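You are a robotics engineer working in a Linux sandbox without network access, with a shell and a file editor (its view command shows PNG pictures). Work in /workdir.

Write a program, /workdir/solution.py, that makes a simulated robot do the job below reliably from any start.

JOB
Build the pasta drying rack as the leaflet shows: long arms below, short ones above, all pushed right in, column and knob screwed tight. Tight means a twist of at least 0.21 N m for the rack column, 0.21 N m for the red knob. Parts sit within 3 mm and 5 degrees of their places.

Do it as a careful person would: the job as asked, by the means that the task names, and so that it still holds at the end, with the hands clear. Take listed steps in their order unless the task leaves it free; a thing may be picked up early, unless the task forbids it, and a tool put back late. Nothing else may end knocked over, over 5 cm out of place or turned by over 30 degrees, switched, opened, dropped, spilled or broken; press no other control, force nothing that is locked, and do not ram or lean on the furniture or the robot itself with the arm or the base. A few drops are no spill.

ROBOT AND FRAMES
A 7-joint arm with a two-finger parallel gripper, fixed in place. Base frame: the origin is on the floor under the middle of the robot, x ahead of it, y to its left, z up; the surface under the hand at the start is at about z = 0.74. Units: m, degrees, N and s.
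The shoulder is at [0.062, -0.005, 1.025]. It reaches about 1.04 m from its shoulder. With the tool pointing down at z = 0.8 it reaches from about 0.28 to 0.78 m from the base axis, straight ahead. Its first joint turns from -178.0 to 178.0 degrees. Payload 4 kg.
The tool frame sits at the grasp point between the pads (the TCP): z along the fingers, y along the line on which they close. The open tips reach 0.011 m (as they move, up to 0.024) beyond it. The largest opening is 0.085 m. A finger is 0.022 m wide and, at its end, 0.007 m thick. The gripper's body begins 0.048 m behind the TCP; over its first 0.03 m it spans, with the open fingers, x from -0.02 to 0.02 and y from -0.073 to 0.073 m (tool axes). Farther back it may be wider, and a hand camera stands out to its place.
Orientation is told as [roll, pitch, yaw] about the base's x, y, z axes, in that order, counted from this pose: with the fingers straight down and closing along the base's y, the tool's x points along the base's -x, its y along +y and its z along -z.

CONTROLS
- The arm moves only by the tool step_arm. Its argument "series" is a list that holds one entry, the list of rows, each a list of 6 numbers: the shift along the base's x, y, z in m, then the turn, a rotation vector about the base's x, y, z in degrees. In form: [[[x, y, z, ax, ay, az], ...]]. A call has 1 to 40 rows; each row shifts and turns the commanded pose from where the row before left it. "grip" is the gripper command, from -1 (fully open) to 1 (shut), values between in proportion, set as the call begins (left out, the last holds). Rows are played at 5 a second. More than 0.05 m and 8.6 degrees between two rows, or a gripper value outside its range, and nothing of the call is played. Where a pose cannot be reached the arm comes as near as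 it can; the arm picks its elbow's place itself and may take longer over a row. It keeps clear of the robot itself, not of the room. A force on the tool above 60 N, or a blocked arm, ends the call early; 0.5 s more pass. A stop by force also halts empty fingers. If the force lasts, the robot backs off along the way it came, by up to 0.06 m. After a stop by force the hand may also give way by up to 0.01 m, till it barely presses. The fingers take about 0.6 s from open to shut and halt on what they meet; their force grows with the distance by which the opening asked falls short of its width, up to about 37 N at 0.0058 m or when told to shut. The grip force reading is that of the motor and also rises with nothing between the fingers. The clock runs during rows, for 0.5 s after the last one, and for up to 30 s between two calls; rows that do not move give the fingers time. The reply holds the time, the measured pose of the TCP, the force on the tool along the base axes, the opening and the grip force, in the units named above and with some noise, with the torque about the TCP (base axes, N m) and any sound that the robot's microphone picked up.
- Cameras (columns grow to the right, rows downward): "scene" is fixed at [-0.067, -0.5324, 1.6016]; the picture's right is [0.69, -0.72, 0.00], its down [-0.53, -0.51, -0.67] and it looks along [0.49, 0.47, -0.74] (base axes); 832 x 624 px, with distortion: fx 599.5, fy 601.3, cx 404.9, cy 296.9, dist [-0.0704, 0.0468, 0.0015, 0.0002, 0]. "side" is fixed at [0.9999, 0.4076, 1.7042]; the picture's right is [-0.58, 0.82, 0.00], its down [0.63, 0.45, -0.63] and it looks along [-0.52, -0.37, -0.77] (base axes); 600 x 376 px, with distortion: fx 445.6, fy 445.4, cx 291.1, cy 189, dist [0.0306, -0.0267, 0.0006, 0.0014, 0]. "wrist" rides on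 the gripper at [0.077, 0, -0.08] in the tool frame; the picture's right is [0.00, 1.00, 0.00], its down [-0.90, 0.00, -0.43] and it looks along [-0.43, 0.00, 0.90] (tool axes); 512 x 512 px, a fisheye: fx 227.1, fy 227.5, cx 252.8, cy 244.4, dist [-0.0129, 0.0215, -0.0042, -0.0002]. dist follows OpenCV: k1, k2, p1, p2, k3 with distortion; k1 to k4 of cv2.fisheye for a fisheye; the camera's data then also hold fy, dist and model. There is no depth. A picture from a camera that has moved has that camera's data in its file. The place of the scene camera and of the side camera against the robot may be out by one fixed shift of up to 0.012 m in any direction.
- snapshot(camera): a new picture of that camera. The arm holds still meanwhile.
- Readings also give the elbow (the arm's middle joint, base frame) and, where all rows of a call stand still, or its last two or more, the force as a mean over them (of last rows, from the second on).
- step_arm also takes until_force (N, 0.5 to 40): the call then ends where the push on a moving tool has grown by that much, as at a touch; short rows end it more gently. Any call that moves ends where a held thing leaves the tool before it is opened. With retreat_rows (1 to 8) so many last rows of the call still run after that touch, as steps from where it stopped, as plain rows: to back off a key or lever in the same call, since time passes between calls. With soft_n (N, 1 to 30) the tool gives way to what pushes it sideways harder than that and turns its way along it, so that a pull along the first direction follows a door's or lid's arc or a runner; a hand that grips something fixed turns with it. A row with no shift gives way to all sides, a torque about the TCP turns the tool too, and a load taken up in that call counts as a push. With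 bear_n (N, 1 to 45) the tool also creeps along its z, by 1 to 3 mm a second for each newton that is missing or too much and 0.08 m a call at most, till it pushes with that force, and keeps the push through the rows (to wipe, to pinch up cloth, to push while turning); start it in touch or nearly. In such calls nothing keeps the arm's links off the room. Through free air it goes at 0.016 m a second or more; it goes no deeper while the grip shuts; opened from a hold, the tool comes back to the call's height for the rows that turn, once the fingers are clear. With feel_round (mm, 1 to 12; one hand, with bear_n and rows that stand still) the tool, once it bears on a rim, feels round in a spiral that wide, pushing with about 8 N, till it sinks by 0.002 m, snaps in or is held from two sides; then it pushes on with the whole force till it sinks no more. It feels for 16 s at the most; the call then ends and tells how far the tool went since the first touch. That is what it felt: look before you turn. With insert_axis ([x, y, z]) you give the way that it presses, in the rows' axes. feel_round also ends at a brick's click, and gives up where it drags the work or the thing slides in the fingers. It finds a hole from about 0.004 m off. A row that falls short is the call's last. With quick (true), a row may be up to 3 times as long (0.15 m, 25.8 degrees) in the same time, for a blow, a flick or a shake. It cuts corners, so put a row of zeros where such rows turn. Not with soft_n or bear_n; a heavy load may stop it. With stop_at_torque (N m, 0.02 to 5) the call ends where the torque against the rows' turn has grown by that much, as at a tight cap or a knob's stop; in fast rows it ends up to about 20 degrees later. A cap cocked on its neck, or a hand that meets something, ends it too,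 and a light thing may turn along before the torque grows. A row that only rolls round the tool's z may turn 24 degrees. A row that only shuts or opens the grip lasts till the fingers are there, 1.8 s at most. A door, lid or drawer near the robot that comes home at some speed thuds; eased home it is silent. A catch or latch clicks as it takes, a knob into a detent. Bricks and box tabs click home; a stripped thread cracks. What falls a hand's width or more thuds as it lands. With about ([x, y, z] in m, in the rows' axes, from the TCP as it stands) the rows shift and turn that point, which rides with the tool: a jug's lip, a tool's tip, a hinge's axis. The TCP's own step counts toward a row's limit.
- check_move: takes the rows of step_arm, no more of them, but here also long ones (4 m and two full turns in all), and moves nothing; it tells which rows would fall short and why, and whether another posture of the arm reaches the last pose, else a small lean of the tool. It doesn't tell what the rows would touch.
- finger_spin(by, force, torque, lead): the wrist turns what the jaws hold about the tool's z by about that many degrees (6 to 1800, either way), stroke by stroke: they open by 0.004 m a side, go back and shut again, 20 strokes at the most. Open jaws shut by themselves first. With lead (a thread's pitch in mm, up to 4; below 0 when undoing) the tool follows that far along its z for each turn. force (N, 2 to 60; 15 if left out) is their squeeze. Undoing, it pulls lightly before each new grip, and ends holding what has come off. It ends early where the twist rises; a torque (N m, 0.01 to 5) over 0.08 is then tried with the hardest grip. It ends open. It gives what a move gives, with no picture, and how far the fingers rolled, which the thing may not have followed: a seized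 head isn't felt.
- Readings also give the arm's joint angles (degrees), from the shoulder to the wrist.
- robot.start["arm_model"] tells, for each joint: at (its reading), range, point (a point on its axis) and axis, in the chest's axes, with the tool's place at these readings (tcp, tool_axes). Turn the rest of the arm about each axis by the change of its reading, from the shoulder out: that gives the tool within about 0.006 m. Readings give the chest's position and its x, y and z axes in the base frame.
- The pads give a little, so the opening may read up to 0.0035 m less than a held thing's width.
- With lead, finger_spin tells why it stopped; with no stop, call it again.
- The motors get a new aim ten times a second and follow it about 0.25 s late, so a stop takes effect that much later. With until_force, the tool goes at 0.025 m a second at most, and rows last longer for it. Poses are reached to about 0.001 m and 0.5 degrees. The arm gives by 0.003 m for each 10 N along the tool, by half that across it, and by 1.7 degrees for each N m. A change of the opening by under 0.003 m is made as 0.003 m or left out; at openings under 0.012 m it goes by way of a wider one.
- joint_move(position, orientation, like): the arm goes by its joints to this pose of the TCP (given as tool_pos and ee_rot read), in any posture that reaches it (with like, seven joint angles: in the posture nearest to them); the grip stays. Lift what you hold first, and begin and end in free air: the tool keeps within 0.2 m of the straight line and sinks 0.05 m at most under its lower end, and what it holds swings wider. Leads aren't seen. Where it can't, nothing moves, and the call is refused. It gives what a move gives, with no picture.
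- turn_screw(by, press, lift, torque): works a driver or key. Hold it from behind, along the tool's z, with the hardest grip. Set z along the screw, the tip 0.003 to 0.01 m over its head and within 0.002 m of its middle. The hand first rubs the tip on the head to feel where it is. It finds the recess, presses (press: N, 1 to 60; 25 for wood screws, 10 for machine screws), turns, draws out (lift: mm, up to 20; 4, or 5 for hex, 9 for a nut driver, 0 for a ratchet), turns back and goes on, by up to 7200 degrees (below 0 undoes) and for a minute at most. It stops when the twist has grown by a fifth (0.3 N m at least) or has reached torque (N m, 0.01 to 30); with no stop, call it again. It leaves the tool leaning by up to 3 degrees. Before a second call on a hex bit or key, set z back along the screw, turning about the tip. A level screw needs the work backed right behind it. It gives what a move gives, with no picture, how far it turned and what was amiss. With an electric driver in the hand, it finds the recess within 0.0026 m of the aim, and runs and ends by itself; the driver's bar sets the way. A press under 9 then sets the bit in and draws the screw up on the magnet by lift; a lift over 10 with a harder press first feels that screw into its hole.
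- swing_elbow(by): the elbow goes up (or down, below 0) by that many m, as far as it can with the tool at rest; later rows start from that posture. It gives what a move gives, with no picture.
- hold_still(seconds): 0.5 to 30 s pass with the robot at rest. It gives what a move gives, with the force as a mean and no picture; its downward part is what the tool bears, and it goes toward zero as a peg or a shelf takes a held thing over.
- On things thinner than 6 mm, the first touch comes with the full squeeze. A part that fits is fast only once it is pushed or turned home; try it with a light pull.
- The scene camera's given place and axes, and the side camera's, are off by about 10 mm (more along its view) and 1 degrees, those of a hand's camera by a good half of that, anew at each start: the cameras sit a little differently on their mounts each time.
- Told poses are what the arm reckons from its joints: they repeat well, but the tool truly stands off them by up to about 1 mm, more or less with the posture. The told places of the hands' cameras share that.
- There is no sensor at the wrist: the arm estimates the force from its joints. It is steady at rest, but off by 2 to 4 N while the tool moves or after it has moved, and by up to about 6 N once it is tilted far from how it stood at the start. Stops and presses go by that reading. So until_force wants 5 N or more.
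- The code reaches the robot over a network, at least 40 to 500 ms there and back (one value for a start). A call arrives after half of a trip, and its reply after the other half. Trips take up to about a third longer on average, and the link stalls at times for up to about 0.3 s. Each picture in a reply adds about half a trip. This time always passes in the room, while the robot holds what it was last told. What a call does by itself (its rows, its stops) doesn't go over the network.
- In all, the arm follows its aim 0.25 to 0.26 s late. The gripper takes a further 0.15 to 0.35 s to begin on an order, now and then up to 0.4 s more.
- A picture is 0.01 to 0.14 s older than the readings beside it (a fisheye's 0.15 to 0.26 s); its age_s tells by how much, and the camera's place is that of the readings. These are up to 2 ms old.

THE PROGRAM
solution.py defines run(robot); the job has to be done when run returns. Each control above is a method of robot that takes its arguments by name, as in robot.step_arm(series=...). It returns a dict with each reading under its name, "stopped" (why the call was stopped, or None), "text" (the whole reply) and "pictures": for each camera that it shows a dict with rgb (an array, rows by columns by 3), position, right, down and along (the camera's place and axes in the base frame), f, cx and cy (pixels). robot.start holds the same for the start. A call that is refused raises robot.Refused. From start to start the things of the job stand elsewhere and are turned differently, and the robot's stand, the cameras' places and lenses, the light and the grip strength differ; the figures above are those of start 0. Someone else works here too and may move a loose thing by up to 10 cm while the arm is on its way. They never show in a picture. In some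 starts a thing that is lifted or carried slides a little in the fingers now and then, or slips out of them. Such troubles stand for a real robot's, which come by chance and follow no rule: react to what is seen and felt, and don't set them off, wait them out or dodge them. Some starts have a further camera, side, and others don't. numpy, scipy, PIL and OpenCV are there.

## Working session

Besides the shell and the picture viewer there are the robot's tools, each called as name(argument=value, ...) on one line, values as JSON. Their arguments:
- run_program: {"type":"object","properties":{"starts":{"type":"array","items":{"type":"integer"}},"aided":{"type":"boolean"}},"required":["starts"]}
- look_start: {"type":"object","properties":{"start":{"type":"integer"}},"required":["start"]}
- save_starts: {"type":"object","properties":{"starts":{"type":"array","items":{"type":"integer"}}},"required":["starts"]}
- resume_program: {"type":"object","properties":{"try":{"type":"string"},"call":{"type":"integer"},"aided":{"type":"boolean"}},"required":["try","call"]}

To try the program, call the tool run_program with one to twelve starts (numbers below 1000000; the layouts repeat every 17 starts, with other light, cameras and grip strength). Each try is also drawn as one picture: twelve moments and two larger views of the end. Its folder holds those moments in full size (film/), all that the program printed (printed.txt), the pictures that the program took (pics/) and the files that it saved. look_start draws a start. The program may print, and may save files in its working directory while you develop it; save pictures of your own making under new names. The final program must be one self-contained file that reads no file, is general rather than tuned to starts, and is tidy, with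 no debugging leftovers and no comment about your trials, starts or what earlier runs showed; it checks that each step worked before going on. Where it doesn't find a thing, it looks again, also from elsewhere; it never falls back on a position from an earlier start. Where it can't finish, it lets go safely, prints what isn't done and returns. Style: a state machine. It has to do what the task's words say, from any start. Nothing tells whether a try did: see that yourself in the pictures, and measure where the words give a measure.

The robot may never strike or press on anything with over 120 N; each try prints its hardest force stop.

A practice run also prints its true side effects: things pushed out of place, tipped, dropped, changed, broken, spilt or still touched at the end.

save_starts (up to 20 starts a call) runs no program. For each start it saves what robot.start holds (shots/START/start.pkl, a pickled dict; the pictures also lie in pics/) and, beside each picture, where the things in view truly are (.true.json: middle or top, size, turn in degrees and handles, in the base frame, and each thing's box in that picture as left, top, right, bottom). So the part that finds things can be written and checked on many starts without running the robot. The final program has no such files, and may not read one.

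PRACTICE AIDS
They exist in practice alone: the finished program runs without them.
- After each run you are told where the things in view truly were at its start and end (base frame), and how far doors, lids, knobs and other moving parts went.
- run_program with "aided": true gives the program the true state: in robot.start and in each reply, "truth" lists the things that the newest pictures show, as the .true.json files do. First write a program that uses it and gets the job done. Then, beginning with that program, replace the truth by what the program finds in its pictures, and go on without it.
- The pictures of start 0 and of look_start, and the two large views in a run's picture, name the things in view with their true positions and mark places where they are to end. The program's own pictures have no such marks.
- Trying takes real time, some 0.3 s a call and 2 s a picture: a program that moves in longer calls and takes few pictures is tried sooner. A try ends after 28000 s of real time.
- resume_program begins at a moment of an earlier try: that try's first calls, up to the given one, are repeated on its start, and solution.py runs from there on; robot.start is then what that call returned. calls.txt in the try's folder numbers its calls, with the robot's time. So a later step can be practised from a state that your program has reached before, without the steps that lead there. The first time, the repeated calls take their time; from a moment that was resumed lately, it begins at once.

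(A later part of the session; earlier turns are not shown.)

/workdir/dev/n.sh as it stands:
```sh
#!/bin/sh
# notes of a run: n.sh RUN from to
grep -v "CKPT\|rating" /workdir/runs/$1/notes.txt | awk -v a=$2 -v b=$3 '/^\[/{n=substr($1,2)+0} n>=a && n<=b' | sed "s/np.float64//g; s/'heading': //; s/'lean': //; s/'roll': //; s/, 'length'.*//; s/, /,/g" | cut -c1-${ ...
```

run_program(starts=[66,67,77,80,81,68,70,72,79,82,74,76], aided=true)

```text
start 66: the program ran to its end; ended at 1500 s after 554 calls; force stops 0; side effects: none; picture: runs/038_start66/film.png
truly, at the start (base frame, m): marble foot middle [0.391, 0.38, 0.768], turned 33.0 degrees; dark foot collar middle [0.422, 0.154, 0.749], turned 67.0 degrees; large hub middle [0.752, 0.083, 0.752], turned -35.0 degrees; long rack arm middle [0.165, 0.706, 0.758], turned -80.0 degrees; long rack arm middle [0.172, 0.669, 0.758], turned -80.0 degrees; long rack arm middle [0.179, 0.631, 0.758], turned -80.0 degrees; long rack arm middle [0.185, 0.594, 0.758], turned -80.0 degrees; long rack arm middle [0.192, 0.556, 0.758], turned -80.0 degrees; long rack arm middle [0.199, 0.519, 0.758], turned -80.0 degrees; spacer sleeve middle [0.562, 0.441, 0.758], turned 3.0 degrees; small hub middle [0.542, 0.127, 0.752], turned -54.0 degrees; short rack arm middle [0.584, 0.257, 0.758], turned -45.0 degrees; short rack arm middle [0.611, 0.231, 0.758], turned -45.0 degrees; short rack arm middle [0.638, 0.204, 0.758], turned -45.0 degrees; short rack arm middle [0.665, 0.177, 0.758], turned -45.0 degrees; rack column middle [0.805, -0.012, 0.754], turned -108.0 degrees
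truly, at the end (base frame, m): marble foot middle [0.391, 0.38, 0.768], turned 33.0 degrees; dark foot collar middle [0.391, 0.379, 0.776], turned 52.0 degrees; large hub middle [0.391, 0.38, 0.902], turned 5.0 degrees; long rack arm middle [0.297, 0.374, 0.9], turned -92.0 degrees; long rack arm middle [0.35, 0.295, 0.9], turned 149.0 degrees; long rack arm middle [0.443, 0.301, 0.9], turned 33.0 degrees; long rack arm middle [0.486, 0.385, 0.899], turned 93.0 degrees; long rack arm middle [0.432, 0.465, 0.899], turned 154.0 degrees; long rack arm middle [0.337, 0.458, 0.899], turned 35.0 degrees; spacer sleeve middle [0.391, 0.38, 0.932], turned -9.0 degrees; small hub middle [0.391, 0.38, 0.962], turned 2.0 degrees; short rack arm middle [0.457, 0.382, 0.96], turned 91.0 degrees; short rack arm middle [0.39, 0.447, 0.96], turned 179.0 degrees; short rack arm middle [0.325, 0.379, 0.96], turned -171.0 degrees; short rack arm middle [0.394, 0.314, 0.96], turned 4.0 degrees; rack column middle [0.391, 0.38, 0.885], turned 73.0 degrees
Trouble: the small hub did not stay in its place.
Trouble: the small hub did not stay in its place.
Trouble: the column slipped out of the fingers.
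Trouble: the long arm slipped out of the fingers.
Trouble: the long arm slipped out of the fingers.
Trouble: the long arm slipped out of the fingers.
Trouble: the short arm slipped out of the fingers.
The rack is built.
t 1499.8 calls 554

start 67: the program ran to its end; ended at 1593 s after 601 calls; force stops 0; side effects: none; picture: runs/038_start67/film.png
truly, at the start (base frame, m): marble foot middle [0.45, 0.368, 0.768], turned 40.0 degrees; dark foot collar middle [0.264, 0.306, 0.749], turned -130.0 degrees; large hub middle [0.405, 0.197, 0.752], turned 174.0 degrees; long rack arm middle [0.19, 0.673, 0.758], turned -54.0 degrees; long rack arm middle [0.212, 0.642, 0.758], turned -54.0 degrees; long rack arm middle [0.235, 0.612, 0.758], turned -54.0 degrees; long rack arm middle [0.257, 0.581, 0.758], turned -54.0 degrees; long rack arm middle [0.28, 0.55, 0.758], turned -54.0 degrees; long rack arm middle [0.302, 0.52, 0.758], turned -54.0 degrees; spacer sleeve middle [0.756, 0.311, 0.758], turned -160.0 degrees; small hub middle [0.591, 0.018, 0.752], turned -33.0 degrees; short rack arm middle [0.527, 0.221, 0.758], turned -43.0 degrees; short rack arm middle [0.555, 0.195, 0.758], turned -43.0 degrees; short rack arm middle [0.583, 0.17, 0.758], turned -43.0 degrees; short rack arm middle [0.611, 0.144, 0.758], turned -43.0 degrees; rack column middle [0.768, 0.123, 0.754], turned -45.0 degrees
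truly, at the end (base frame, m): marble foot middle [0.45, 0.368, 0.768], turned 40.0 degrees; dark foot collar middle [0.451, 0.368, 0.776], turned -76.0 degrees; large hub middle [0.45, 0.368, 0.902], turned 121.0 degrees; long rack arm middle [0.356, 0.368, 0.9], turned -90.0 degrees; long rack arm middle [0.403, 0.286, 0.9], turned -31.0 degrees; long rack arm middle [0.498, 0.287, 0.899], turned 31.0 degrees; long rack arm middle [0.545, 0.371, 0.899], turned 92.0 degrees; long rack arm middle [0.498, 0.45, 0.899], turned 149.0 degrees; long rack arm middle [0.402, 0.45, 0.899], turned -149.0 degrees; spacer sleeve middle [0.45, 0.368, 0.932], turned 168.0 degrees; small hub middle [0.45, 0.368, 0.962], turned 92.0 degrees; short rack arm middle [0.452, 0.302, 0.96], turned 7.0 degrees; short rack arm middle [0.516, 0.372, 0.96], turned 94.0 degrees; short rack arm middle [0.384, 0.367, 0.96], turned 3.0 degrees; short rack arm middle [0.446, 0.434, 0.96], turned -176.0 degrees; rack column middle [0.45, 0.368, 0.885], turned 106.0 degrees
Trouble: the column slipped out of the fingers.
Trouble: the spacer sleeve slipped out of the fingers.
Trouble: the short arm slipped out of the fingers.
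Trouble: the short arm slipped out of the fingers.
Trouble: the short arm has slid in the fingers.
The rack is built.
t 1592.9 calls 601

start 77: the program ran to its end; ended at 1530 s after 576 calls; force stops 0; side effects: none; picture: runs/038_start77/film.png
truly, at the start (base frame, m): marble foot middle [0.45, 0.392, 0.768], turned 10.0 degrees; dark foot collar middle [0.469, 0.064, 0.749], turned 179.0 degrees; large hub middle [0.268, 0.23, 0.752], turned 143.0 degrees; long rack arm middle [0.041, 0.527, 0.758], turned -10.0 degrees; long rack arm middle [0.079, 0.52, 0.758], turned -10.0 degrees; long rack arm middle [0.116, 0.514, 0.758], turned -10.0 degrees; long rack arm middle [0.153, 0.507, 0.758], turned -10.0 degrees; long rack arm middle [0.191, 0.5, 0.758], turned -10.0 degrees; long rack arm middle [0.228, 0.493, 0.758], turned -10.0 degrees; spacer sleeve middle [0.767, 0.067, 0.758], turned -92.0 degrees; small hub middle [0.549, -0.043, 0.752], turned -95.0 degrees; short rack arm middle [0.524, 0.185, 0.758], turned -37.0 degrees; short rack arm middle [0.555, 0.162, 0.758], turned -37.0 degrees; short rack arm middle [0.585, 0.139, 0.758], turned -37.0 degrees; short rack arm middle [0.616, 0.116, 0.758], turned -37.0 degrees; rack column middle [0.808, 0.213, 0.754], turned -173.0 degrees
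truly, at the end (base frame, m): marble foot middle [0.45, 0.391, 0.768], turned 9.0 degrees; dark foot collar middle [0.449, 0.391, 0.776], turned -133.0 degrees; large hub middle [0.45, 0.391, 0.902], turned 112.0 degrees; long rack arm middle [0.356, 0.403, 0.9], turned -96.0 degrees; long rack arm middle [0.391, 0.317, 0.899], turned -37.0 degrees; long rack arm middle [0.486, 0.304, 0.9], turned 23.0 degrees; long rack arm middle [0.543, 0.377, 0.899], turned 82.0 degrees; long rack arm middle [0.509, 0.465, 0.9], turned 142.0 degrees; long rack arm middle [0.415, 0.479, 0.899], turned -159.0 degrees; spacer sleeve middle [0.45, 0.392, 0.932], turned -60.0 degrees; small hub middle [0.45, 0.391, 0.962], turned 82.0 degrees; short rack arm middle [0.471, 0.509, 0.746], turned 43.0 degrees; short rack arm middle [0.461, 0.457, 0.96], turned 165.0 degrees; short rack arm middle [0.385, 0.4, 0.96], turned -98.0 degrees; short rack arm middle [0.441, 0.325, 0.96], turned 170.0 degrees; rack column middle [0.45, 0.391, 0.885], turned -99.0 degrees
Trouble: the large hub slipped out of the fingers.
Trouble: the short arm slipped out of the fingers.
Trouble: the short arm slipped out of the fingers.
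Trouble: the short arm misses its socket.
Trouble: the short arm slipped out of the fingers.
The rack is built.
t 1529.6 calls 576

start 80: the program ran to its end; ended at 1070 s after 364 calls; force stops 0; side effects: pt low arm1 on the floor; picture: runs/038_start80/film.png
truly, at the start (base frame, m): marble foot middle [0.427, 0.144, 0.768], turned 86.0 degrees; dark foot collar middle [0.482, -0.161, 0.749], turned 149.0 degrees; large hub middle [0.453, -0.02, 0.752], turned 67.0 degrees; long rack arm middle [0.405, 0.473, 0.758], turned -78.0 degrees; long rack arm middle [0.413, 0.435, 0.758], turned -78.0 degrees; long rack arm middle [0.421, 0.398, 0.758], turned -78.0 degrees; long rack arm middle [0.429, 0.361, 0.758], turned -78.0 degrees; long rack arm middle [0.437, 0.324, 0.758], turned -78.0 degrees; long rack arm middle [0.445, 0.287, 0.758], turned -78.0 degrees; spacer sleeve middle [0.675, -0.114, 0.758], turned -103.0 degrees; small hub middle [0.317, -0.134, 0.752], turned 108.0 degrees; short rack arm middle [0.364, -0.222, 0.758], turned -84.0 degrees; short rack arm middle [0.368, -0.259, 0.758], turned -84.0 degrees; short rack arm middle [0.372, -0.297, 0.758], turned -84.0 degrees; short rack arm middle [0.376, -0.335, 0.758], turned -84.0 degrees; rack column middle [0.746, -0.367, 0.754], turned -106.0 degrees
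truly, at the end (base frame, m): marble foot middle [0.427, 0.143, 0.768], turned 86.0 degrees; dark foot collar middle [0.426, 0.144, 0.776], turned -170.0 degrees; large hub middle [0.427, 0.144, 0.902], turned 30.0 degrees; long rack arm middle [0.534, 0.935, 0.006], turned -161.0 degrees; long rack arm middle [0.344, 0.098, 0.9], turned -62.0 degrees; long rack arm middle [0.346, 0.193, 0.9], turned -122.0 degrees; long rack arm middle [0.426, 0.048, 0.899], turned 2.0 degrees; long rack arm middle [0.509, 0.098, 0.9], turned 62.0 degrees; long rack arm middle [0.508, 0.192, 0.9], turned 122.0 degrees; spacer sleeve middle [0.675, -0.114, 0.758], turned -103.0 degrees; small hub middle [0.317, -0.134, 0.752], turned 108.0 degrees; short rack arm middle [0.364, -0.222, 0.758], turned -84.0 degrees; short rack arm middle [0.368, -0.259, 0.758], turned -84.0 degrees; short rack arm middle [0.372, -0.297, 0.758], turned -84.0 degrees; short rack arm middle [0.376, -0.335, 0.758], turned -84.0 degrees; rack column middle [0.427, 0.143, 0.885], turned 87.0 degrees
Trouble: the long arm slipped out of the fingers.
Trouble: the long arm slipped out of the fingers.
Trouble: the fingers did not close on the long arm.
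Trouble: the long arm slipped out of the fingers.
Trouble: the long arm is nowhere to be seen.
Not done: fitting 1 x long arm, 1 x spacer sleeve, 1 x small hub, 4 x short arm, 1 x red knob; tightening the red knob.
t 1069.8 calls 364

start 81: the program ran to its end; ended at 1831 s after 792 calls; force stops 0; side effects: none; picture: runs/038_start81/film.png
truly, at the start (base frame, m): marble foot middle [0.468, 0.253, 0.768], turned -97.0 degrees; dark foot collar middle [0.3, 0.027, 0.749], turned 158.0 degrees; large hub middle [0.312, -0.167, 0.752], turned 164.0 degrees; long rack arm middle [0.487, 0.598, 0.758], turned -96.0 degrees; long rack arm middle [0.483, 0.56, 0.758], turned -96.0 degrees; long rack arm middle [0.479, 0.523, 0.758], turned -96.0 degrees; long rack arm middle [0.475, 0.485, 0.758], turned -96.0 degrees; long rack arm middle [0.47, 0.447, 0.758], turned -96.0 degrees; long rack arm middle [0.466, 0.409, 0.758], turned -96.0 degrees; spacer sleeve middle [0.397, -0.235, 0.758], turned -106.0 degrees; small hub middle [0.335, -0.345, 0.752], turned -8.0 degrees; short rack arm middle [0.461, -0.024, 0.758], turned -106.0 degrees; short rack arm middle [0.45, -0.061, 0.758], turned -106.0 degrees; short rack arm middle [0.44, -0.097, 0.758], turned -106.0 degrees; short rack arm middle [0.43, -0.134, 0.758], turned -106.0 degrees; rack column middle [0.584, -0.217, 0.754], turned -104.0 degrees
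truly, at the end (base frame, m): marble foot middle [0.468, 0.253, 0.768], turned -97.0 degrees; dark foot collar middle [0.468, 0.254, 0.776], turned -116.0 degrees; large hub middle [0.468, 0.253, 0.902], turned 102.0 degrees; long rack arm middle [0.485, 0.16, 0.9], turned 10.0 degrees; long rack arm middle [0.56, 0.223, 0.901], turned -108.0 degrees; long rack arm middle [0.537, 0.318, 0.9], turned -46.0 degrees; long rack arm middle [0.45, 0.346, 0.9], turned 11.0 degrees; long rack arm middle [0.378, 0.285, 0.899], turned 75.0 degrees; long rack arm middle [0.398, 0.19, 0.9], turned 133.0 degrees; spacer sleeve middle [0.468, 0.253, 0.932], turned -77.0 degrees; small hub middle [0.468, 0.253, 0.962], turned -18.0 degrees; short rack arm middle [0.405, 0.276, 0.96], turned 69.0 degrees; short rack arm middle [0.488, 0.317, 0.96], turned -18.0 degrees; short rack arm middle [0.531, 0.234, 0.96], turned -108.0 degrees; short rack arm middle [0.446, 0.191, 0.96], turned 158.0 degrees; rack column middle [0.468, 0.253, 0.885], turned -130.0 degrees
Trouble: the small hub did not stay in its place.
Trouble: too few of the parts are in sight.
Trouble: the column slipped out of the fingers.
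Trouble: the long arm slipped out of the fingers.
Trouble: the long arm slipped out of the fingers.
Trouble: the short arm slipped out of the fingers.
Trouble: the short arm slipped out of the fingers.
Trouble: the red knob slipped out of the fingers.
Trouble: the red knob is not in sight on the rod.
Trouble: the red knob is not in sight on the rod.
Trouble: the red knob is not in sight on the rod.
Trouble: the red knob is not in sight on the rod.
Trouble: the red knob is not in sight on the rod.
Trouble: the red knob is not in sight on the rod.
Trouble: the red knob is not in sight on the rod.
Trouble: the red knob is not in sight on the rod.
Trouble: the red knob is not in sight on the rod.
Trouble: the red knob is not in sight on the rod.
Not done: tightening the red knob.
t 1830.5 calls 792

start 68: the program ran to its end; ended at 1402 s after 547 calls; force stops 0; side effects: none; picture: runs/038_start68/film.png
truly, at the start (base frame, m): marble foot middle [0.525, 0.046, 0.768], turned -83.0 degrees; dark foot collar middle [0.343, -0.043, 0.749], turned -147.0 degrees; large hub middle [0.314, -0.3, 0.752], turned 57.0 degrees; long rack arm middle [0.421, 0.435, 0.758], turned -88.0 degrees; long rack arm middle [0.423, 0.397, 0.758], turned -88.0 degrees; long rack arm middle [0.424, 0.359, 0.758], turned -88.0 degrees; long rack arm middle [0.426, 0.321, 0.758], turned -88.0 degrees; long rack arm middle [0.427, 0.283, 0.758], turned -88.0 degrees; long rack arm middle [0.429, 0.245, 0.758], turned -88.0 degrees; spacer sleeve middle [0.561, -0.481, 0.758], turned 68.0 degrees; small hub middle [0.478, -0.486, 0.752], turned 68.0 degrees; short rack arm middle [0.497, -0.219, 0.758], turned -117.0 degrees; short rack arm middle [0.48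, -0.253, 0.758], turned -117.0 degrees; short rack arm middle [0.463, -0.287, 0.758], turned -117.0 degrees; short rack arm middle [0.445, -0.321, 0.758], turned -117.0 degrees; rack column middle [0.747, -0.383, 0.754], turned 150.0 degrees
truly, at the end (base frame, m): marble foot middle [0.525, 0.045, 0.768], turned -84.0 degrees; dark foot collar middle [0.525, 0.045, 0.776], turned 36.0 degrees; large hub middle [0.525, 0.045, 0.902], turned -134.0 degrees; long rack arm middle [0.498, 0.136, 0.9], turned -163.0 degrees; long rack arm middle [0.59, 0.114, 0.899], turned 137.0 degrees; long rack arm middle [0.617, 0.021, 0.899], turned 75.0 degrees; long rack arm middle [0.551, -0.046, 0.9], turned 16.0 degrees; long rack arm middle [0.459, -0.023, 0.901], turned -44.0 degrees; long rack arm middle [0.433, 0.069, 0.9], turned -105.0 degrees; spacer sleeve middle [0.525, 0.045, 0.932], turned 102.0 degrees; small hub middle [0.525, 0.045, 0.962], turned -102.0 degrees; short rack arm middle [0.589, 0.03, 0.96], turned 75.0 degrees; short rack arm middle [0.536, 0.111, 0.96], turned 169.0 degrees; short rack arm middle [0.459, 0.059, 0.96], turned -101.0 degrees; short rack arm middle [0.509, -0.019, 0.96], turned -14.0 degrees; rack column middle [0.525, 0.045, 0.885], turned 105.0 degrees
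Trouble: the collar slipped out of the fingers.
Trouble: the large hub slipped out of the fingers.
Trouble: the long arm slipped out of the fingers.
Trouble: the spacer sleeve slipped out of the fingers.
The rack is built.
t 1401.3 calls 547

start 70: the program ran to its end; ended at 1481 s after 605 calls; force stops 0; side effects: none; picture: runs/038_start70/film.png
truly, at the start (base frame, m): marble foot middle [0.352, 0.279, 0.768], turned 44.0 degrees; dark foot collar middle [0.446, 0.428, 0.749], turned -55.0 degrees; large hub middle [0.534, 0.256, 0.752], turned 30.0 degrees; long rack arm middle [0.067, 0.606, 0.758], turned -40.0 degrees; long rack arm middle [0.097, 0.581, 0.758], turned -40.0 degrees; long rack arm middle [0.126, 0.557, 0.758], turned -40.0 degrees; long rack arm middle [0.155, 0.533, 0.758], turned -40.0 degrees; long rack arm middle [0.184, 0.508, 0.758], turned -40.0 degrees; long rack arm middle [0.213, 0.484, 0.758], turned -40.0 degrees; spacer sleeve middle [0.78, -0.035, 0.758], turned -63.0 degrees; small hub middle [0.607, -0.062, 0.752], turned 147.0 degrees; short rack arm middle [0.519, 0.116, 0.758], turned -33.0 degrees; short rack arm middle [0.551, 0.095, 0.758], turned -33.0 degrees; short rack arm middle [0.583, 0.074, 0.758], turned -33.0 degrees; short rack arm middle [0.614, 0.053, 0.758], turned -33.0 degrees; rack column middle [0.843, 0.142, 0.754], turned 80.0 degrees
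truly, at the end (base frame, m): marble foot middle [0.352, 0.278, 0.768], turned 44.0 degrees; dark foot collar middle [0.352, 0.278, 0.776], turned -52.0 degrees; large hub middle [0.352, 0.278, 0.902], turned -62.0 degrees; long rack arm middle [0.306, 0.361, 0.899], turned -151.0 degrees; long rack arm middle [0.258, 0.28, 0.9], turned -91.0 degrees; long rack arm middle [0.301, 0.199, 0.9], turned 148.0 degrees; long rack arm middle [0.398, 0.195, 0.901], turned 29.0 degrees; long rack arm middle [0.447, 0.276, 0.899], turned 89.0 degrees; long rack arm middle [0.404, 0.357, 0.899], turned -123.0 degrees; spacer sleeve middle [0.352, 0.278, 0.932], turned -63.0 degrees; small hub middle [0.352, 0.278, 0.962], turned -29.0 degrees; short rack arm middle [0.386, 0.335, 0.96], turned 148.0 degrees; short rack arm middle [0.294, 0.31, 0.96], turned -119.0 degrees; short rack arm middle [0.32, 0.22, 0.96], turned -29.0 degrees; short rack arm middle [0.41, 0.245, 0.96], turned 60.0 degrees; rack column middle [0.352, 0.278, 0.885], turned -18.0 degrees
Trouble: the large hub slipped out of the fingers.
Trouble: the long arm slipped out of the fingers.
Trouble: the long arm slipped out of the fingers.
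Trouble: the red knob slipped out of the fingers.
Trouble: the red knob is nowhere to be seen.
Not done: fitting 1 x red knob; tightening the red knob.
t 1480.4 calls 605

start 72: the program ran to its end; ended at 1513 s after 669 calls; force stops 1, the hardest at 60 N; side effects: pt knob on the floor; picture: runs/038_start72/film.png
truly, at the start (base frame, m): marble foot middle [0.325, 0.34, 0.768], turned 35.0 degrees; dark foot collar middle [0.524, 0.302, 0.749], turned 49.0 degrees; large hub middle [0.717, -0.022, 0.752], turned -29.0 degrees; long rack arm middle [0.065, 0.612, 0.758], turned -44.0 degrees; long rack arm middle [0.093, 0.586, 0.758], turned -44.0 degrees; long rack arm middle [0.12, 0.559, 0.758], turned -44.0 degrees; long rack arm middle [0.148, 0.533, 0.758], turned -44.0 degrees; long rack arm middle [0.175, 0.507, 0.758], turned -44.0 degrees; long rack arm middle [0.203, 0.481, 0.758], turned -44.0 degrees; spacer sleeve middle [0.703, 0.093, 0.758], turned -31.0 degrees; small hub middle [0.471, 0.225, 0.752], turned 1.0 degrees; short rack arm middle [0.577, 0.102, 0.758], turned -68.0 degrees; short rack arm middle [0.591, 0.067, 0.758], turned -68.0 degrees; short rack arm middle [0.606, 0.032, 0.758], turned -68.0 degrees; short rack arm middle [0.62, -0.003, 0.758], turned -68.0 degrees; rack column middle [0.778, 0.132, 0.754], turned -62.0 degrees
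truly, at the end (base frame, m): marble foot middle [0.324, 0.339, 0.768], turned 35.0 degrees; dark foot collar middle [0.323, 0.34, 0.776], turned 72.0 degrees; large hub middle [0.324, 0.34, 0.902], turned -8.0 degrees; long rack arm middle [0.231, 0.355, 0.9], turned -100.0 degrees; long rack arm middle [0.263, 0.267, 0.9], turned -40.0 degrees; long rack arm middle [0.358, 0.251, 0.899], turned 21.0 degrees; long rack arm middle [0.418, 0.326, 0.901], turned 82.0 degrees; long rack arm middle [0.381, 0.415, 0.9], turned 144.0 degrees; long rack arm middle [0.289, 0.428, 0.9], turned 114.0 degrees; spacer sleeve middle [0.324, 0.34, 0.932], turned 32.0 degrees; small hub middle [0.323, 0.34, 0.962], turned 141.0 degrees; short rack arm middle [0.364, 0.392, 0.96], turned 142.0 degrees; short rack arm middle [0.272, 0.382, 0.96], turned -129.0 degrees; short rack arm middle [0.282, 0.288, 0.961], turned -38.0 degrees; short rack arm middle [0.374, 0.298, 0.961], turned 50.0 degrees; rack column middle [0.324, 0.339, 0.885], turned -66.0 degrees
Trouble: the column slipped out of the fingers.
Trouble: the long arm slipped out of the fingers.
Trouble: the long arm misses its socket.
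Trouble: the long arm slipped out of the fingers.
Trouble: the short arm has slid in the fingers.
Trouble: the red knob slipped out of the fingers.
Trouble: the red knob does not go down.
Trouble: the red knob does not go down.
Trouble: the red knob is nowhere to be seen.
Not done: fitting 1 x red knob; tightening the red knob.
t 1512.8 calls 669

start 79: the program ran to its end; ended at 1538 s after 530 calls; force stops 0; side effects: none; picture: runs/038_start79/film.png
truly, at the start (base frame, m): marble foot middle [0.412, 0.378, 0.768], turned -64.0 degrees; dark foot collar middle [0.282, 0.245, 0.749], turned 159.0 degrees; large hub middle [0.656, 0.123, 0.752], turned 164.0 degrees; long rack arm middle [0.037, 0.605, 0.758], turned -35.0 degrees; long rack arm middle [0.068, 0.584, 0.758], turned -35.0 degrees; long rack arm middle [0.099, 0.562, 0.758], turned -35.0 degrees; long rack arm middle [0.13, 0.54, 0.758], turned -35.0 degrees; long rack arm middle [0.161, 0.519, 0.758], turned -35.0 degrees; long rack arm middle [0.193, 0.497, 0.758], turned -35.0 degrees; spacer sleeve middle [0.494, 0.176, 0.758], turned -97.0 degrees; small hub middle [0.331, 0.177, 0.752], turned -110.0 degrees; short rack arm middle [0.526, 0.088, 0.758], turned -49.0 degrees; short rack arm middle [0.551, 0.06, 0.758], turned -49.0 degrees; short rack arm middle [0.575, 0.031, 0.758], turned -49.0 degrees; short rack arm middle [0.6, 0.002, 0.758], turned -49.0 degrees; rack column middle [0.843, 0.161, 0.754], turned 84.0 degrees
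truly, at the end (base frame, m): marble foot middle [0.412, 0.378, 0.768], turned -64.0 degrees; dark foot collar middle [0.413, 0.378, 0.776], turned -171.0 degrees; large hub middle [0.412, 0.378, 0.902], turned 152.0 degrees; long rack arm middle [0.328, 0.422, 0.9], turned -118.0 degrees; long rack arm middle [0.331, 0.329, 0.9], turned -59.0 degrees; long rack arm middle [0.415, 0.284, 0.901], turned 2.0 degrees; long rack arm middle [0.495, 0.332, 0.899], turned 59.0 degrees; long rack arm middle [0.492, 0.428, 0.901], turned 122.0 degrees; long rack arm middle [0.407, 0.473, 0.899], turned -176.0 degrees; spacer sleeve middle [0.412, 0.378, 0.932], turned -135.0 degrees; small hub middle [0.412, 0.378, 0.962], turned -58.0 degrees; short rack arm middle [0.468, 0.414, 0.96], turned 123.0 degrees; short rack arm middle [0.376, 0.434, 0.961], turned -148.0 degrees; short rack arm middle [0.355, 0.344, 0.961], turned -59.0 degrees; short rack arm middle [0.448, 0.322, 0.961], turned 33.0 degrees; rack column middle [0.412, 0.378, 0.885], turned 161.0 degrees
Trouble: the small hub did not stay in its place.
Trouble: the collar slipped out of the fingers.
Trouble: the large hub slipped out of the fingers.
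Trouble: the long arm slipped out of the fingers.
Trouble: the long arm slipped out of the fingers.
The rack is built.
t 1536.8 calls 530

start 82: the program ran to its end; ended at 684 s after 264 calls; force stops 0; side effects: none; picture: runs/038_start82/film.png
truly, at the start (base frame, m): marble foot middle [0.4, 0.423, 0.768], turned 102.0 degrees; dark foot collar middle [0.639, 0.326, 0.749], turned 140.0 degrees; large hub middle [0.627, 0.045, 0.752], turned -31.0 degrees; long rack arm middle [0.148, 0.678, 0.758], turned -66.0 degrees; long rack arm middle [0.164, 0.643, 0.758], turned -66.0 degrees; long rack arm middle [0.179, 0.608, 0.758], turned -66.0 degrees; long rack arm middle [0.194, 0.573, 0.758], turned -66.0 degrees; long rack arm middle [0.209, 0.538, 0.758], turned -66.0 degrees; long rack arm middle [0.224, 0.504, 0.758], turned -66.0 degrees; spacer sleeve middle [0.737, -0.045, 0.758], turned 96.0 degrees; small hub middle [0.795, 0.16, 0.752], turned -98.0 degrees; short rack arm middle [0.513, 0.224, 0.758], turned -29.0 degrees; short rack arm middle [0.547, 0.205, 0.758], turned -29.0 degrees; short rack arm middle [0.58, 0.186, 0.758], turned -29.0 degrees; short rack arm middle [0.613, 0.168, 0.758], turned -29.0 degrees; rack column middle [0.846, 0.165, 0.754], turned 103.0 degrees
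truly, at the end (base frame, m): marble foot middle [0.4, 0.422, 0.768], turned 101.0 degrees; dark foot collar middle [0.4, 0.422, 0.776], turned 149.0 degrees; large hub middle [0.548, 0.186, 0.776], turned 28.0 degrees; long rack arm middle [0.148, 0.678, 0.758], turned -66.0 degrees; long rack arm middle [0.164, 0.643, 0.758], turned -66.0 degrees; long rack arm middle [0.179, 0.608, 0.758], turned -66.0 degrees; long rack arm middle [0.194, 0.573, 0.758], turned -66.0 degrees; long rack arm middle [0.209, 0.538, 0.758], turned -66.0 degrees; long rack arm middle [0.224, 0.504, 0.758], turned -66.0 degrees; spacer sleeve middle [0.737, -0.045, 0.758], turned 96.0 degrees; small hub middle [0.794, 0.159, 0.752], turned -98.0 degrees; short rack arm middle [0.513, 0.223, 0.758], turned -29.0 degrees; short rack arm middle [0.546, 0.205, 0.758], turned -29.0 degrees; short rack arm middle [0.58, 0.186, 0.758], turned -29.0 degrees; short rack arm middle [0.613, 0.167, 0.758], turned -29.0 degrees; rack column middle [0.4, 0.422, 0.885], turned -21.0 degrees
Trouble: the large hub slipped out of the fingers.
Trouble: the arm finds no way to the pose.
Trouble: the large hub is nowhere to be seen.
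Not done: fitting 1 x large hub, 6 x long arm, 1 x spacer sleeve, 1 x small hub, 4 x short arm, 1 x red knob; tightening the red knob.
t 684.4 calls 264

start 74: the program ran to its end; ended at 1709 s after 578 calls; force stops 0; side effects: none; picture: runs/038_start74/film.png
truly, at the start (base frame, m): marble foot middle [0.358, 0.404, 0.768], turned -30.0 degrees; dark foot collar middle [0.701, 0.305, 0.749], turned -116.0 degrees; large hub middle [0.251, 0.274, 0.752], turned 94.0 degrees; long rack arm middle [0.169, 0.744, 0.758], turned -82.0 degrees; long rack arm middle [0.175, 0.706, 0.758], turned -82.0 degrees; long rack arm middle [0.18, 0.668, 0.758], turned -82.0 degrees; long rack arm middle [0.185, 0.631, 0.758], turned -82.0 degrees; long rack arm middle [0.191, 0.593, 0.758], turned -82.0 degrees; long rack arm middle [0.196, 0.556, 0.758], turned -82.0 degrees; spacer sleeve middle [0.569, 0.222, 0.758], turned -136.0 degrees; small hub middle [0.813, 0.272, 0.752], turned -139.0 degrees; short rack arm middle [0.429, 0.197, 0.758], turned -77.0 degrees; short rack arm middle [0.437, 0.16, 0.758], turned -77.0 degrees; short rack arm middle [0.446, 0.123, 0.758], turned -77.0 degrees; short rack arm middle [0.454, 0.086, 0.758], turned -77.0 degrees; rack column middle [0.659, 0.082, 0.754], turned -73.0 degrees
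truly, at the end (base frame, m): marble foot middle [0.358, 0.404, 0.768], turned -30.0 degrees; dark foot collar middle [0.358, 0.404, 0.776], turned -148.0 degrees; large hub middle [0.359, 0.404, 0.902], turned -109.0 degrees; long rack arm middle [0.296, 0.475, 0.901], turned -138.0 degrees; long rack arm middle [0.266, 0.383, 0.9], turned -77.0 degrees; long rack arm middle [0.327, 0.314, 0.899], turned -20.0 degrees; long rack arm middle [0.42, 0.331, 0.899], turned 40.0 degrees; long rack arm middle [0.452, 0.422, 0.899], turned 101.0 degrees; long rack arm middle [0.391, 0.493, 0.9], turned 159.0 degrees; spacer sleeve middle [0.358, 0.404, 0.932], turned -136.0 degrees; small hub middle [0.358, 0.405, 0.962], turned -80.0 degrees; short rack arm middle [0.424, 0.415, 0.96], turned 98.0 degrees; short rack arm middle [0.369, 0.339, 0.961], turned -170.0 degrees; short rack arm middle [0.346, 0.47, 0.96], turned 9.0 degrees; short rack arm middle [0.293, 0.393, 0.96], turned 99.0 degrees; rack column middle [0.358, 0.404, 0.885], turned -116.0 degrees
Trouble: the collar slipped out of the fingers.
Trouble: the collar slipped out of the fingers.
Trouble: the column slipped out of the fingers.
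Trouble: the large hub slipped out of the fingers.
Trouble: the long arm has slid in the fingers.
Trouble: the spacer sleeve slipped out of the fingers.
Trouble: the small hub slipped out of the fingers.
The rack is built.
t 1707.7 calls 578

start 76: the program ran to its end; ended at 1667 s after 666 calls; force stops 0; side effects: none; picture: runs/038_start76/film.png
truly, at the start (base frame, m): marble foot middle [0.27, 0.399, 0.768], turned -34.0 degrees; dark foot collar middle [0.327, 0.189, 0.749], turned 3.0 degrees; large hub middle [0.426, 0.247, 0.752], turned -135.0 degrees; long rack arm middle [0.108, 0.728, 0.758], turned -81.0 degrees; long rack arm middle [0.115, 0.69, 0.758], turned -81.0 degrees; long rack arm middle [0.121, 0.653, 0.758], turned -81.0 degrees; long rack arm middle [0.127, 0.615, 0.758], turned -81.0 degrees; long rack arm middle [0.133, 0.578, 0.758], turned -81.0 degrees; long rack arm middle [0.139, 0.54, 0.758], turned -81.0 degrees; spacer sleeve middle [0.735, 0.186, 0.758], turned -23.0 degrees; small hub middle [0.656, -0.053, 0.752], turned 60.0 degrees; short rack arm middle [0.547, 0.17, 0.758], turned -69.0 degrees; short rack arm middle [0.561, 0.134, 0.758], turned -69.0 degrees; short rack arm middle [0.574, 0.099, 0.758], turned -69.0 degrees; short rack arm middle [0.588, 0.063, 0.758], turned -69.0 degrees; rack column middle [0.785, 0.08, 0.754], turned -165.0 degrees
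truly, at the end (base frame, m): marble foot middle [0.27, 0.399, 0.768], turned -34.0 degrees; dark foot collar middle [0.27, 0.398, 0.776], turned 42.0 degrees; large hub middle [0.27, 0.399, 0.902], turned -144.0 degrees; long rack arm middle [0.183, 0.436, 0.899], turned -113.0 degrees; long rack arm middle [0.194, 0.343, 0.9], turned 131.0 degrees; long rack arm middle [0.279, 0.305, 0.9], turned 5.0 degrees; long rack arm middle [0.358, 0.363, 0.9], turned 68.0 degrees; long rack arm middle [0.349, 0.455, 0.899], turned 125.0 degrees; long rack arm middle [0.259, 0.493, 0.899], turned -173.0 degrees; spacer sleeve middle [0.27, 0.399, 0.932], turned -133.0 degrees; small hub middle [0.27, 0.399, 0.962], turned -146.0 degrees; short rack arm middle [0.325, 0.437, 0.96], turned 124.0 degrees; short rack arm middle [0.232, 0.453, 0.96], turned -144.0 degrees; short rack arm middle [0.216, 0.361, 0.96], turned -55.0 degrees; short rack arm middle [0.308, 0.345, 0.96], turned 35.0 degrees; rack column middle [0.27, 0.399, 0.885], turned 153.0 degrees
Trouble: the long arm slipped out of the fingers.
Trouble: the long arm has slid in the fingers.
Trouble: the long arm slipped out of the fingers.
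Trouble: the long arm slipped out of the fingers.
Trouble: the spacer sleeve slipped out of the fingers.
The rack is built.
t 1666.7 calls 666
```

```bash
cd /workdir; for s in 66 81 79; do echo == $s; sh dev/n.sh 038_start$s 0 80 170 | head -12; done; echo == 77; sh dev/n.sh 038_start77 395 600 150 | grep -v "  foot"
```

```text
== 66
[24] mount [-5.0,1.7,-4.5] [-0.45  0.36 -0.35] table [542.3,125.9,739.6] [0.97,0.0,0.0,0.0,0.0]
[24] TROUBLE the small hub did not stay in its place
[49] mount [-4.8,2.3,-1.7] [-0.22  0.37 -0.32] table [423.4,155.0,736.0] [0.42,0.5,0.49,0.37,0.43]
[49] TROUBLE the small hub did not stay in its place
[74] mount [-4.8,1.5,-3.4] [-0.42  0.37 -0.36] table [466.1,106.9,738.9] [0.95,0.95,0.92,0.97,0.9]
[74] found 17 wood 1.1433805132075214
[74] take collar [421.6,153.8,747.9] {150,30,0.0
[78]  seen [-0.2,0.4,0.0] 0.98 0.3
== 81
[27] mount [-1.0,-3.7,1.6] [-0.    1.03  0.34] table [335.3,-344.8,739.1] [0.91,0.0,0.0,0.0,0.0]
[27] TROUBLE the small hub did not stay in its place
[42] TROUBLE too few of the parts are in sight
[68] mount [-0.7,-3.4,1.3] [-0.01  0.98  0.34] table [335.6,-291.1,740.3] [0.93,0.94,0.93,0.93,0.96]
[68] found 17 wood 1.6359965571761133
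[68] take collar [300.6,27.0,749.3] {220,30,0.0
[72]  seen [0.0,0.2,0.0] 0.96 0.22
[75]  gripped 0.054 [-0.8,0.1,-0.4] [-0.01  0.7  -0.21]
[78]  foot [0.6,1.3,-0.0] 0.68
[78]  in hand [0.8,-0.2,0.4] [0.8,-0.2,0.4] 0.2 0.68 0.68 err ([0.1,-0.2,-0.1],0) ([-0.6,0.3,-0.2],0)
== 79
[25] mount [-0.1,-2.1,6.0] [-0.19  0.3  -0.28] table [487.0,167.5,740.2] [0.19,0.2,0.2,0.08,0.23]
[25] TROUBLE the small hub did not stay in its place
[48] mount [-0.1,-2.3,5.8] [-0.25  0.31 -0.28] table [655.2,122.8,740.3] [0.98,0.92,0.95,0.97,0.96]
[48] found 16 wood 1.5453541082143785
[55]  study collar [281.5,245.0,749.8] [-0.002 -0.003  1.   ] 0.98 0.49 err ([0.5,-0.0,-0.8],0)
[55] take collar [281.5,245.0,749.8] {300,30,0.0
[58]  seen [-0.0,-0.0,0.0] 0.97 0.3
[61]  gripped 0.0532 [0.4,-0.1,0.3] [ 1.79 -1.38  1.  ]
[63] INJECT drop of collar at [0.3014,0.3135,0.8224] [0.4,29.8,131.3]
[65] TROUBLE the collar slipped out of the fingers
[72]  study collar [283.3,333.5,749.5] [-0.001 -0.001  1.   ] 0.98 0.52 err ([0.7,0.5,-0.5],0)
[72] take collar [283.3,333.5,749.5] {350,30,0.0
== 77
[395]  in 3.9 0.7 True
[398]  far 3.2 0.91 1.1
[400]  in hand [0.1,-0.7,-2.0] [0.1,-0.6,0.8] 1.4 0.91 0.91 err ([0.4,-0.2,-0.1],-3,-3.4) ([0.4,-0.9,-0.7],-3,-2.5)
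[400]  hub [-0.1,1.0,0.0] [-1.6  0.4] 0.62 az err 0.6 err ([0.7,-0.2,-0.6],2)
[404]  in -0.4 -0.8 True
[407]  far 4.2 0.89 1.1
[409]  in hand [-0.2,-0.5,-2.2] [-0.2,-0.4,1.2] 1.7 0.9 0.95 err ([0.1,0.2,-0.2],-3,-4.5) ([0.3,-0.3,-0.7],-3,-3.3)
[409]  hub [-0.1,1.1,-0.1] [-1.3  0.4] 0.64 az err 0.1 err ([0.7,-0.4,-0.5],2)
[415]  in -0.2 -1.8 True
[416] TROUBLE the short arm misses its socket
[421] take short arm [567.8,54.0,753.7] {0,0,0
[425]  seen [-1.3,-0.4,0.0] 0.93 1.17
[428]  gripped 0.012 [0.4,0.1,0.9] [ 0.62 -0.07 -2.24]
[431]  far 4.2 0.89 0.1
[433]  in hand [-0.3,-0.7,-1.3] [-0.3,-0.7,-0.4] 0.5 0.93 0.93 err ([-0.1,0.5,1.3],-1,-1.1) ([0.2,-0.2,0.5],-1,-1.5)
[433]  hub [-0.1,1.1,0.0] [-1.1  0.4] 0.64 az err -0.4 err ([0.7,-0.4,-0.6],2)
[436]  in 15.9 -2.0 True
[437]  swung -93.6 None
[438]  in 16.5 -5.8 True
[443]  arm out by 0.2 droop -3.0 turn 0.9 0.88 err ([-0.7,-0.6,-3.6],-4,-9.6)
[452]  study short arm [640.5,-1.9,759.1] [0.542 0.841 0.002] 0.82 1.14 err ([0.2,-0.5,-1.1],0,-1.2)
[452] take short arm [640.5,-1.9,759.1] {0,0,0
[455]  seen [-0.2,-1.0,-0.0] 0.83 1.1
[458]  gripped 0.012 [0.5,-0.5,0.4] [ 0.99 -0.09 -0.64]
[462]  far 0.5 1.03 1.4
[464]  in hand [0.5,-0.2,0.7] [0.5,-0.3,-0.2] 0.4 0.93 0.93 err ([0.8,-0.4,-1.7],-2,-1.9) ([0.3,-0.6,-1.4],-2,-2.0)
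[464]  hub [0.1,-0.2,-0.1] [-1.3  1.8] 0.68 az err 1.4 err ([0.5,-0.2,-0.5],2)
[468]  in 15.5 -6.5 True
[469]  swung -90.6 None
[470]  in 15.7 0.6 True
[475]  arm out by 0.1 droop -1.6 turn 0.7 0.89 err ([-0.5,0.2,-2.6],-2,-4.6)
[484]  study short arm [673.0,-24.2,757.8] [0.544 0.839 0.005] 0.86 1.34 err ([0.7,-0.8,0.2],0,-0.1)
[484] take short arm [673.0,-24.2,757.8] {0,0,0
[488]  seen [-0.1,-0.2,0.0] 0.82 1.13
[491]  gripped 0.012 [0.3,-0.5,0.0] [ 1.06 -0.03 -1.37]
[493] INJECT drop of short arm at [0.6533,-0.0097,0.8212] [-2.2,2.5,-120.1]
[495] TROUBLE the short arm slipped out of the fingers
[503]  study short arm [585.2,33.9,761.1] [-0.297 -0.955  0.001] 0.85 0.93 err ([-0.4,0.7,-0.1],0,-3.1)
[503] take short arm [585.2,33.9,761.1] {180,0,0
[506]  seen [0.1,-0.1,-0.0] 0.92 1.15
[509]  gripped 0.012 [-0.6,-0.5,-0.2] [ 0.47  0.32 -1.23]
[513]  far -0.5 1.02 0.4
[515]  in hand [-0.1,-0.5,-0.5] [-0.1,-0.5,-0.2] 0.2 0.88 0.89 err ([0.6,0.0,0.3],0,-2.6) ([0.7,-0.5,-0.1],0,-2.8)
[515]  hub [0.0,-0.8,-0.1] [0.5 0.1] 0.71 az err 0.4 err ([0.5,0.6,-0.4],0)
[521]  in 16.6 -2.1 True
[522]  swung 0.4 None
[523]  in 16.2 -1.6 True
[528]  arm out by -0.9 droop -2.9 turn 0.6 0.91 err ([-0.6,0.6,-2.6],-2,-7.6)
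[530]  arms turned -3.0 true -2.1
[530]  arms turned -0.5 true -0.6
[533]  regrip 0.93 err ([-0.6,0.9,0.0],-2,-2.4)
[538]  in 15.9 -1.0 True
[539]  swung -2.7 None
[540]  in 17.3 -7.1 False
[546]  arm out by -0.6 droop -3.0 turn 0.4 0.87 err ([-0.6,1.5,-2.6],-2,-6.6)
[548]  arms turned 0.5 true -1.6
[548]  arms turned 1.5 true -1.0
[548] take red knob [613.4,264.3,754.1] {110,30,0.0
[551]  seen [0.2,-0.8,-0.0] 0.85 2.26
[554]  gripped 0.0316 [-0.0,0.6,0.5] [-0.36  1.65 -1.28]
[555]    route 278 2.4
[557]  in hand [-2.4,-0.3,2.9] [-1.5,-0.3,3.4] 2.1 0.65 0.96 err None None
[560]  lowered [0.3,0.2,240.0] [-0.2   2.25  0.96]
[563]  seated [-0.0,0.4,0.3] [-0.    -0.001  1.   ] 0.9 err None
[568]  spin {'mean force': [-0.44,0.88,-3.05],'fingers rolled': 900.0,'strokes': 6} None 's rolled: 900.0\nstrokes: 6'
[569]  spin {'mean force': [-0.19,2.35,-1.16],'fingers rolled': 710.0,'strokes': 5} None 's rolled: 710.0\nstrokes: 5'
[570]  spin {'mean force': [0.22,0.61,-0.24],'fingers rolled': 553.0,'strokes': 6} the twist at the wrist rose to the torque asked for 's rolled: 553.
[574]  seated [0.3,0.5,-1.5] [-0.001 -0.     1.   ] 0.83 err None
[576]  arms turned -5.5 true -0.1
[576]  arms turned -6.0 true 0.0
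```

```bash
cd /workdir; wc -l src/*.py; ls; ls dev; ls -d */ | head -50
```

```text
  160 src/10_base.py
  201 src/20_hand.py
  270 src/30_view.py
  292 src/40_find.py
   85 src/50_grip.py
  225 src/60_job.py
  561 src/70_states.py
 1794 total
__pycache__
dev
pics
runs
shots
solution.py
src
start0
b_flip.py
ba0.py
ba1.py
ba2.py
body_arm.py
body_push.py
body_tw.py
body_tw2.py
body_tw3.py
dry.py
dry2.py
dry2.sh
dryall.sh
ed.py
exp1.py
geo.py
lib0.py
lib1.py
lib_exp.py
marg.py
mk.sh
mont.py
n.sh
off.py
t.sh
tools.py
tools2.py
vis0.py
__pycache__/
dev/
pics/
runs/
shots/
src/
start0/
```

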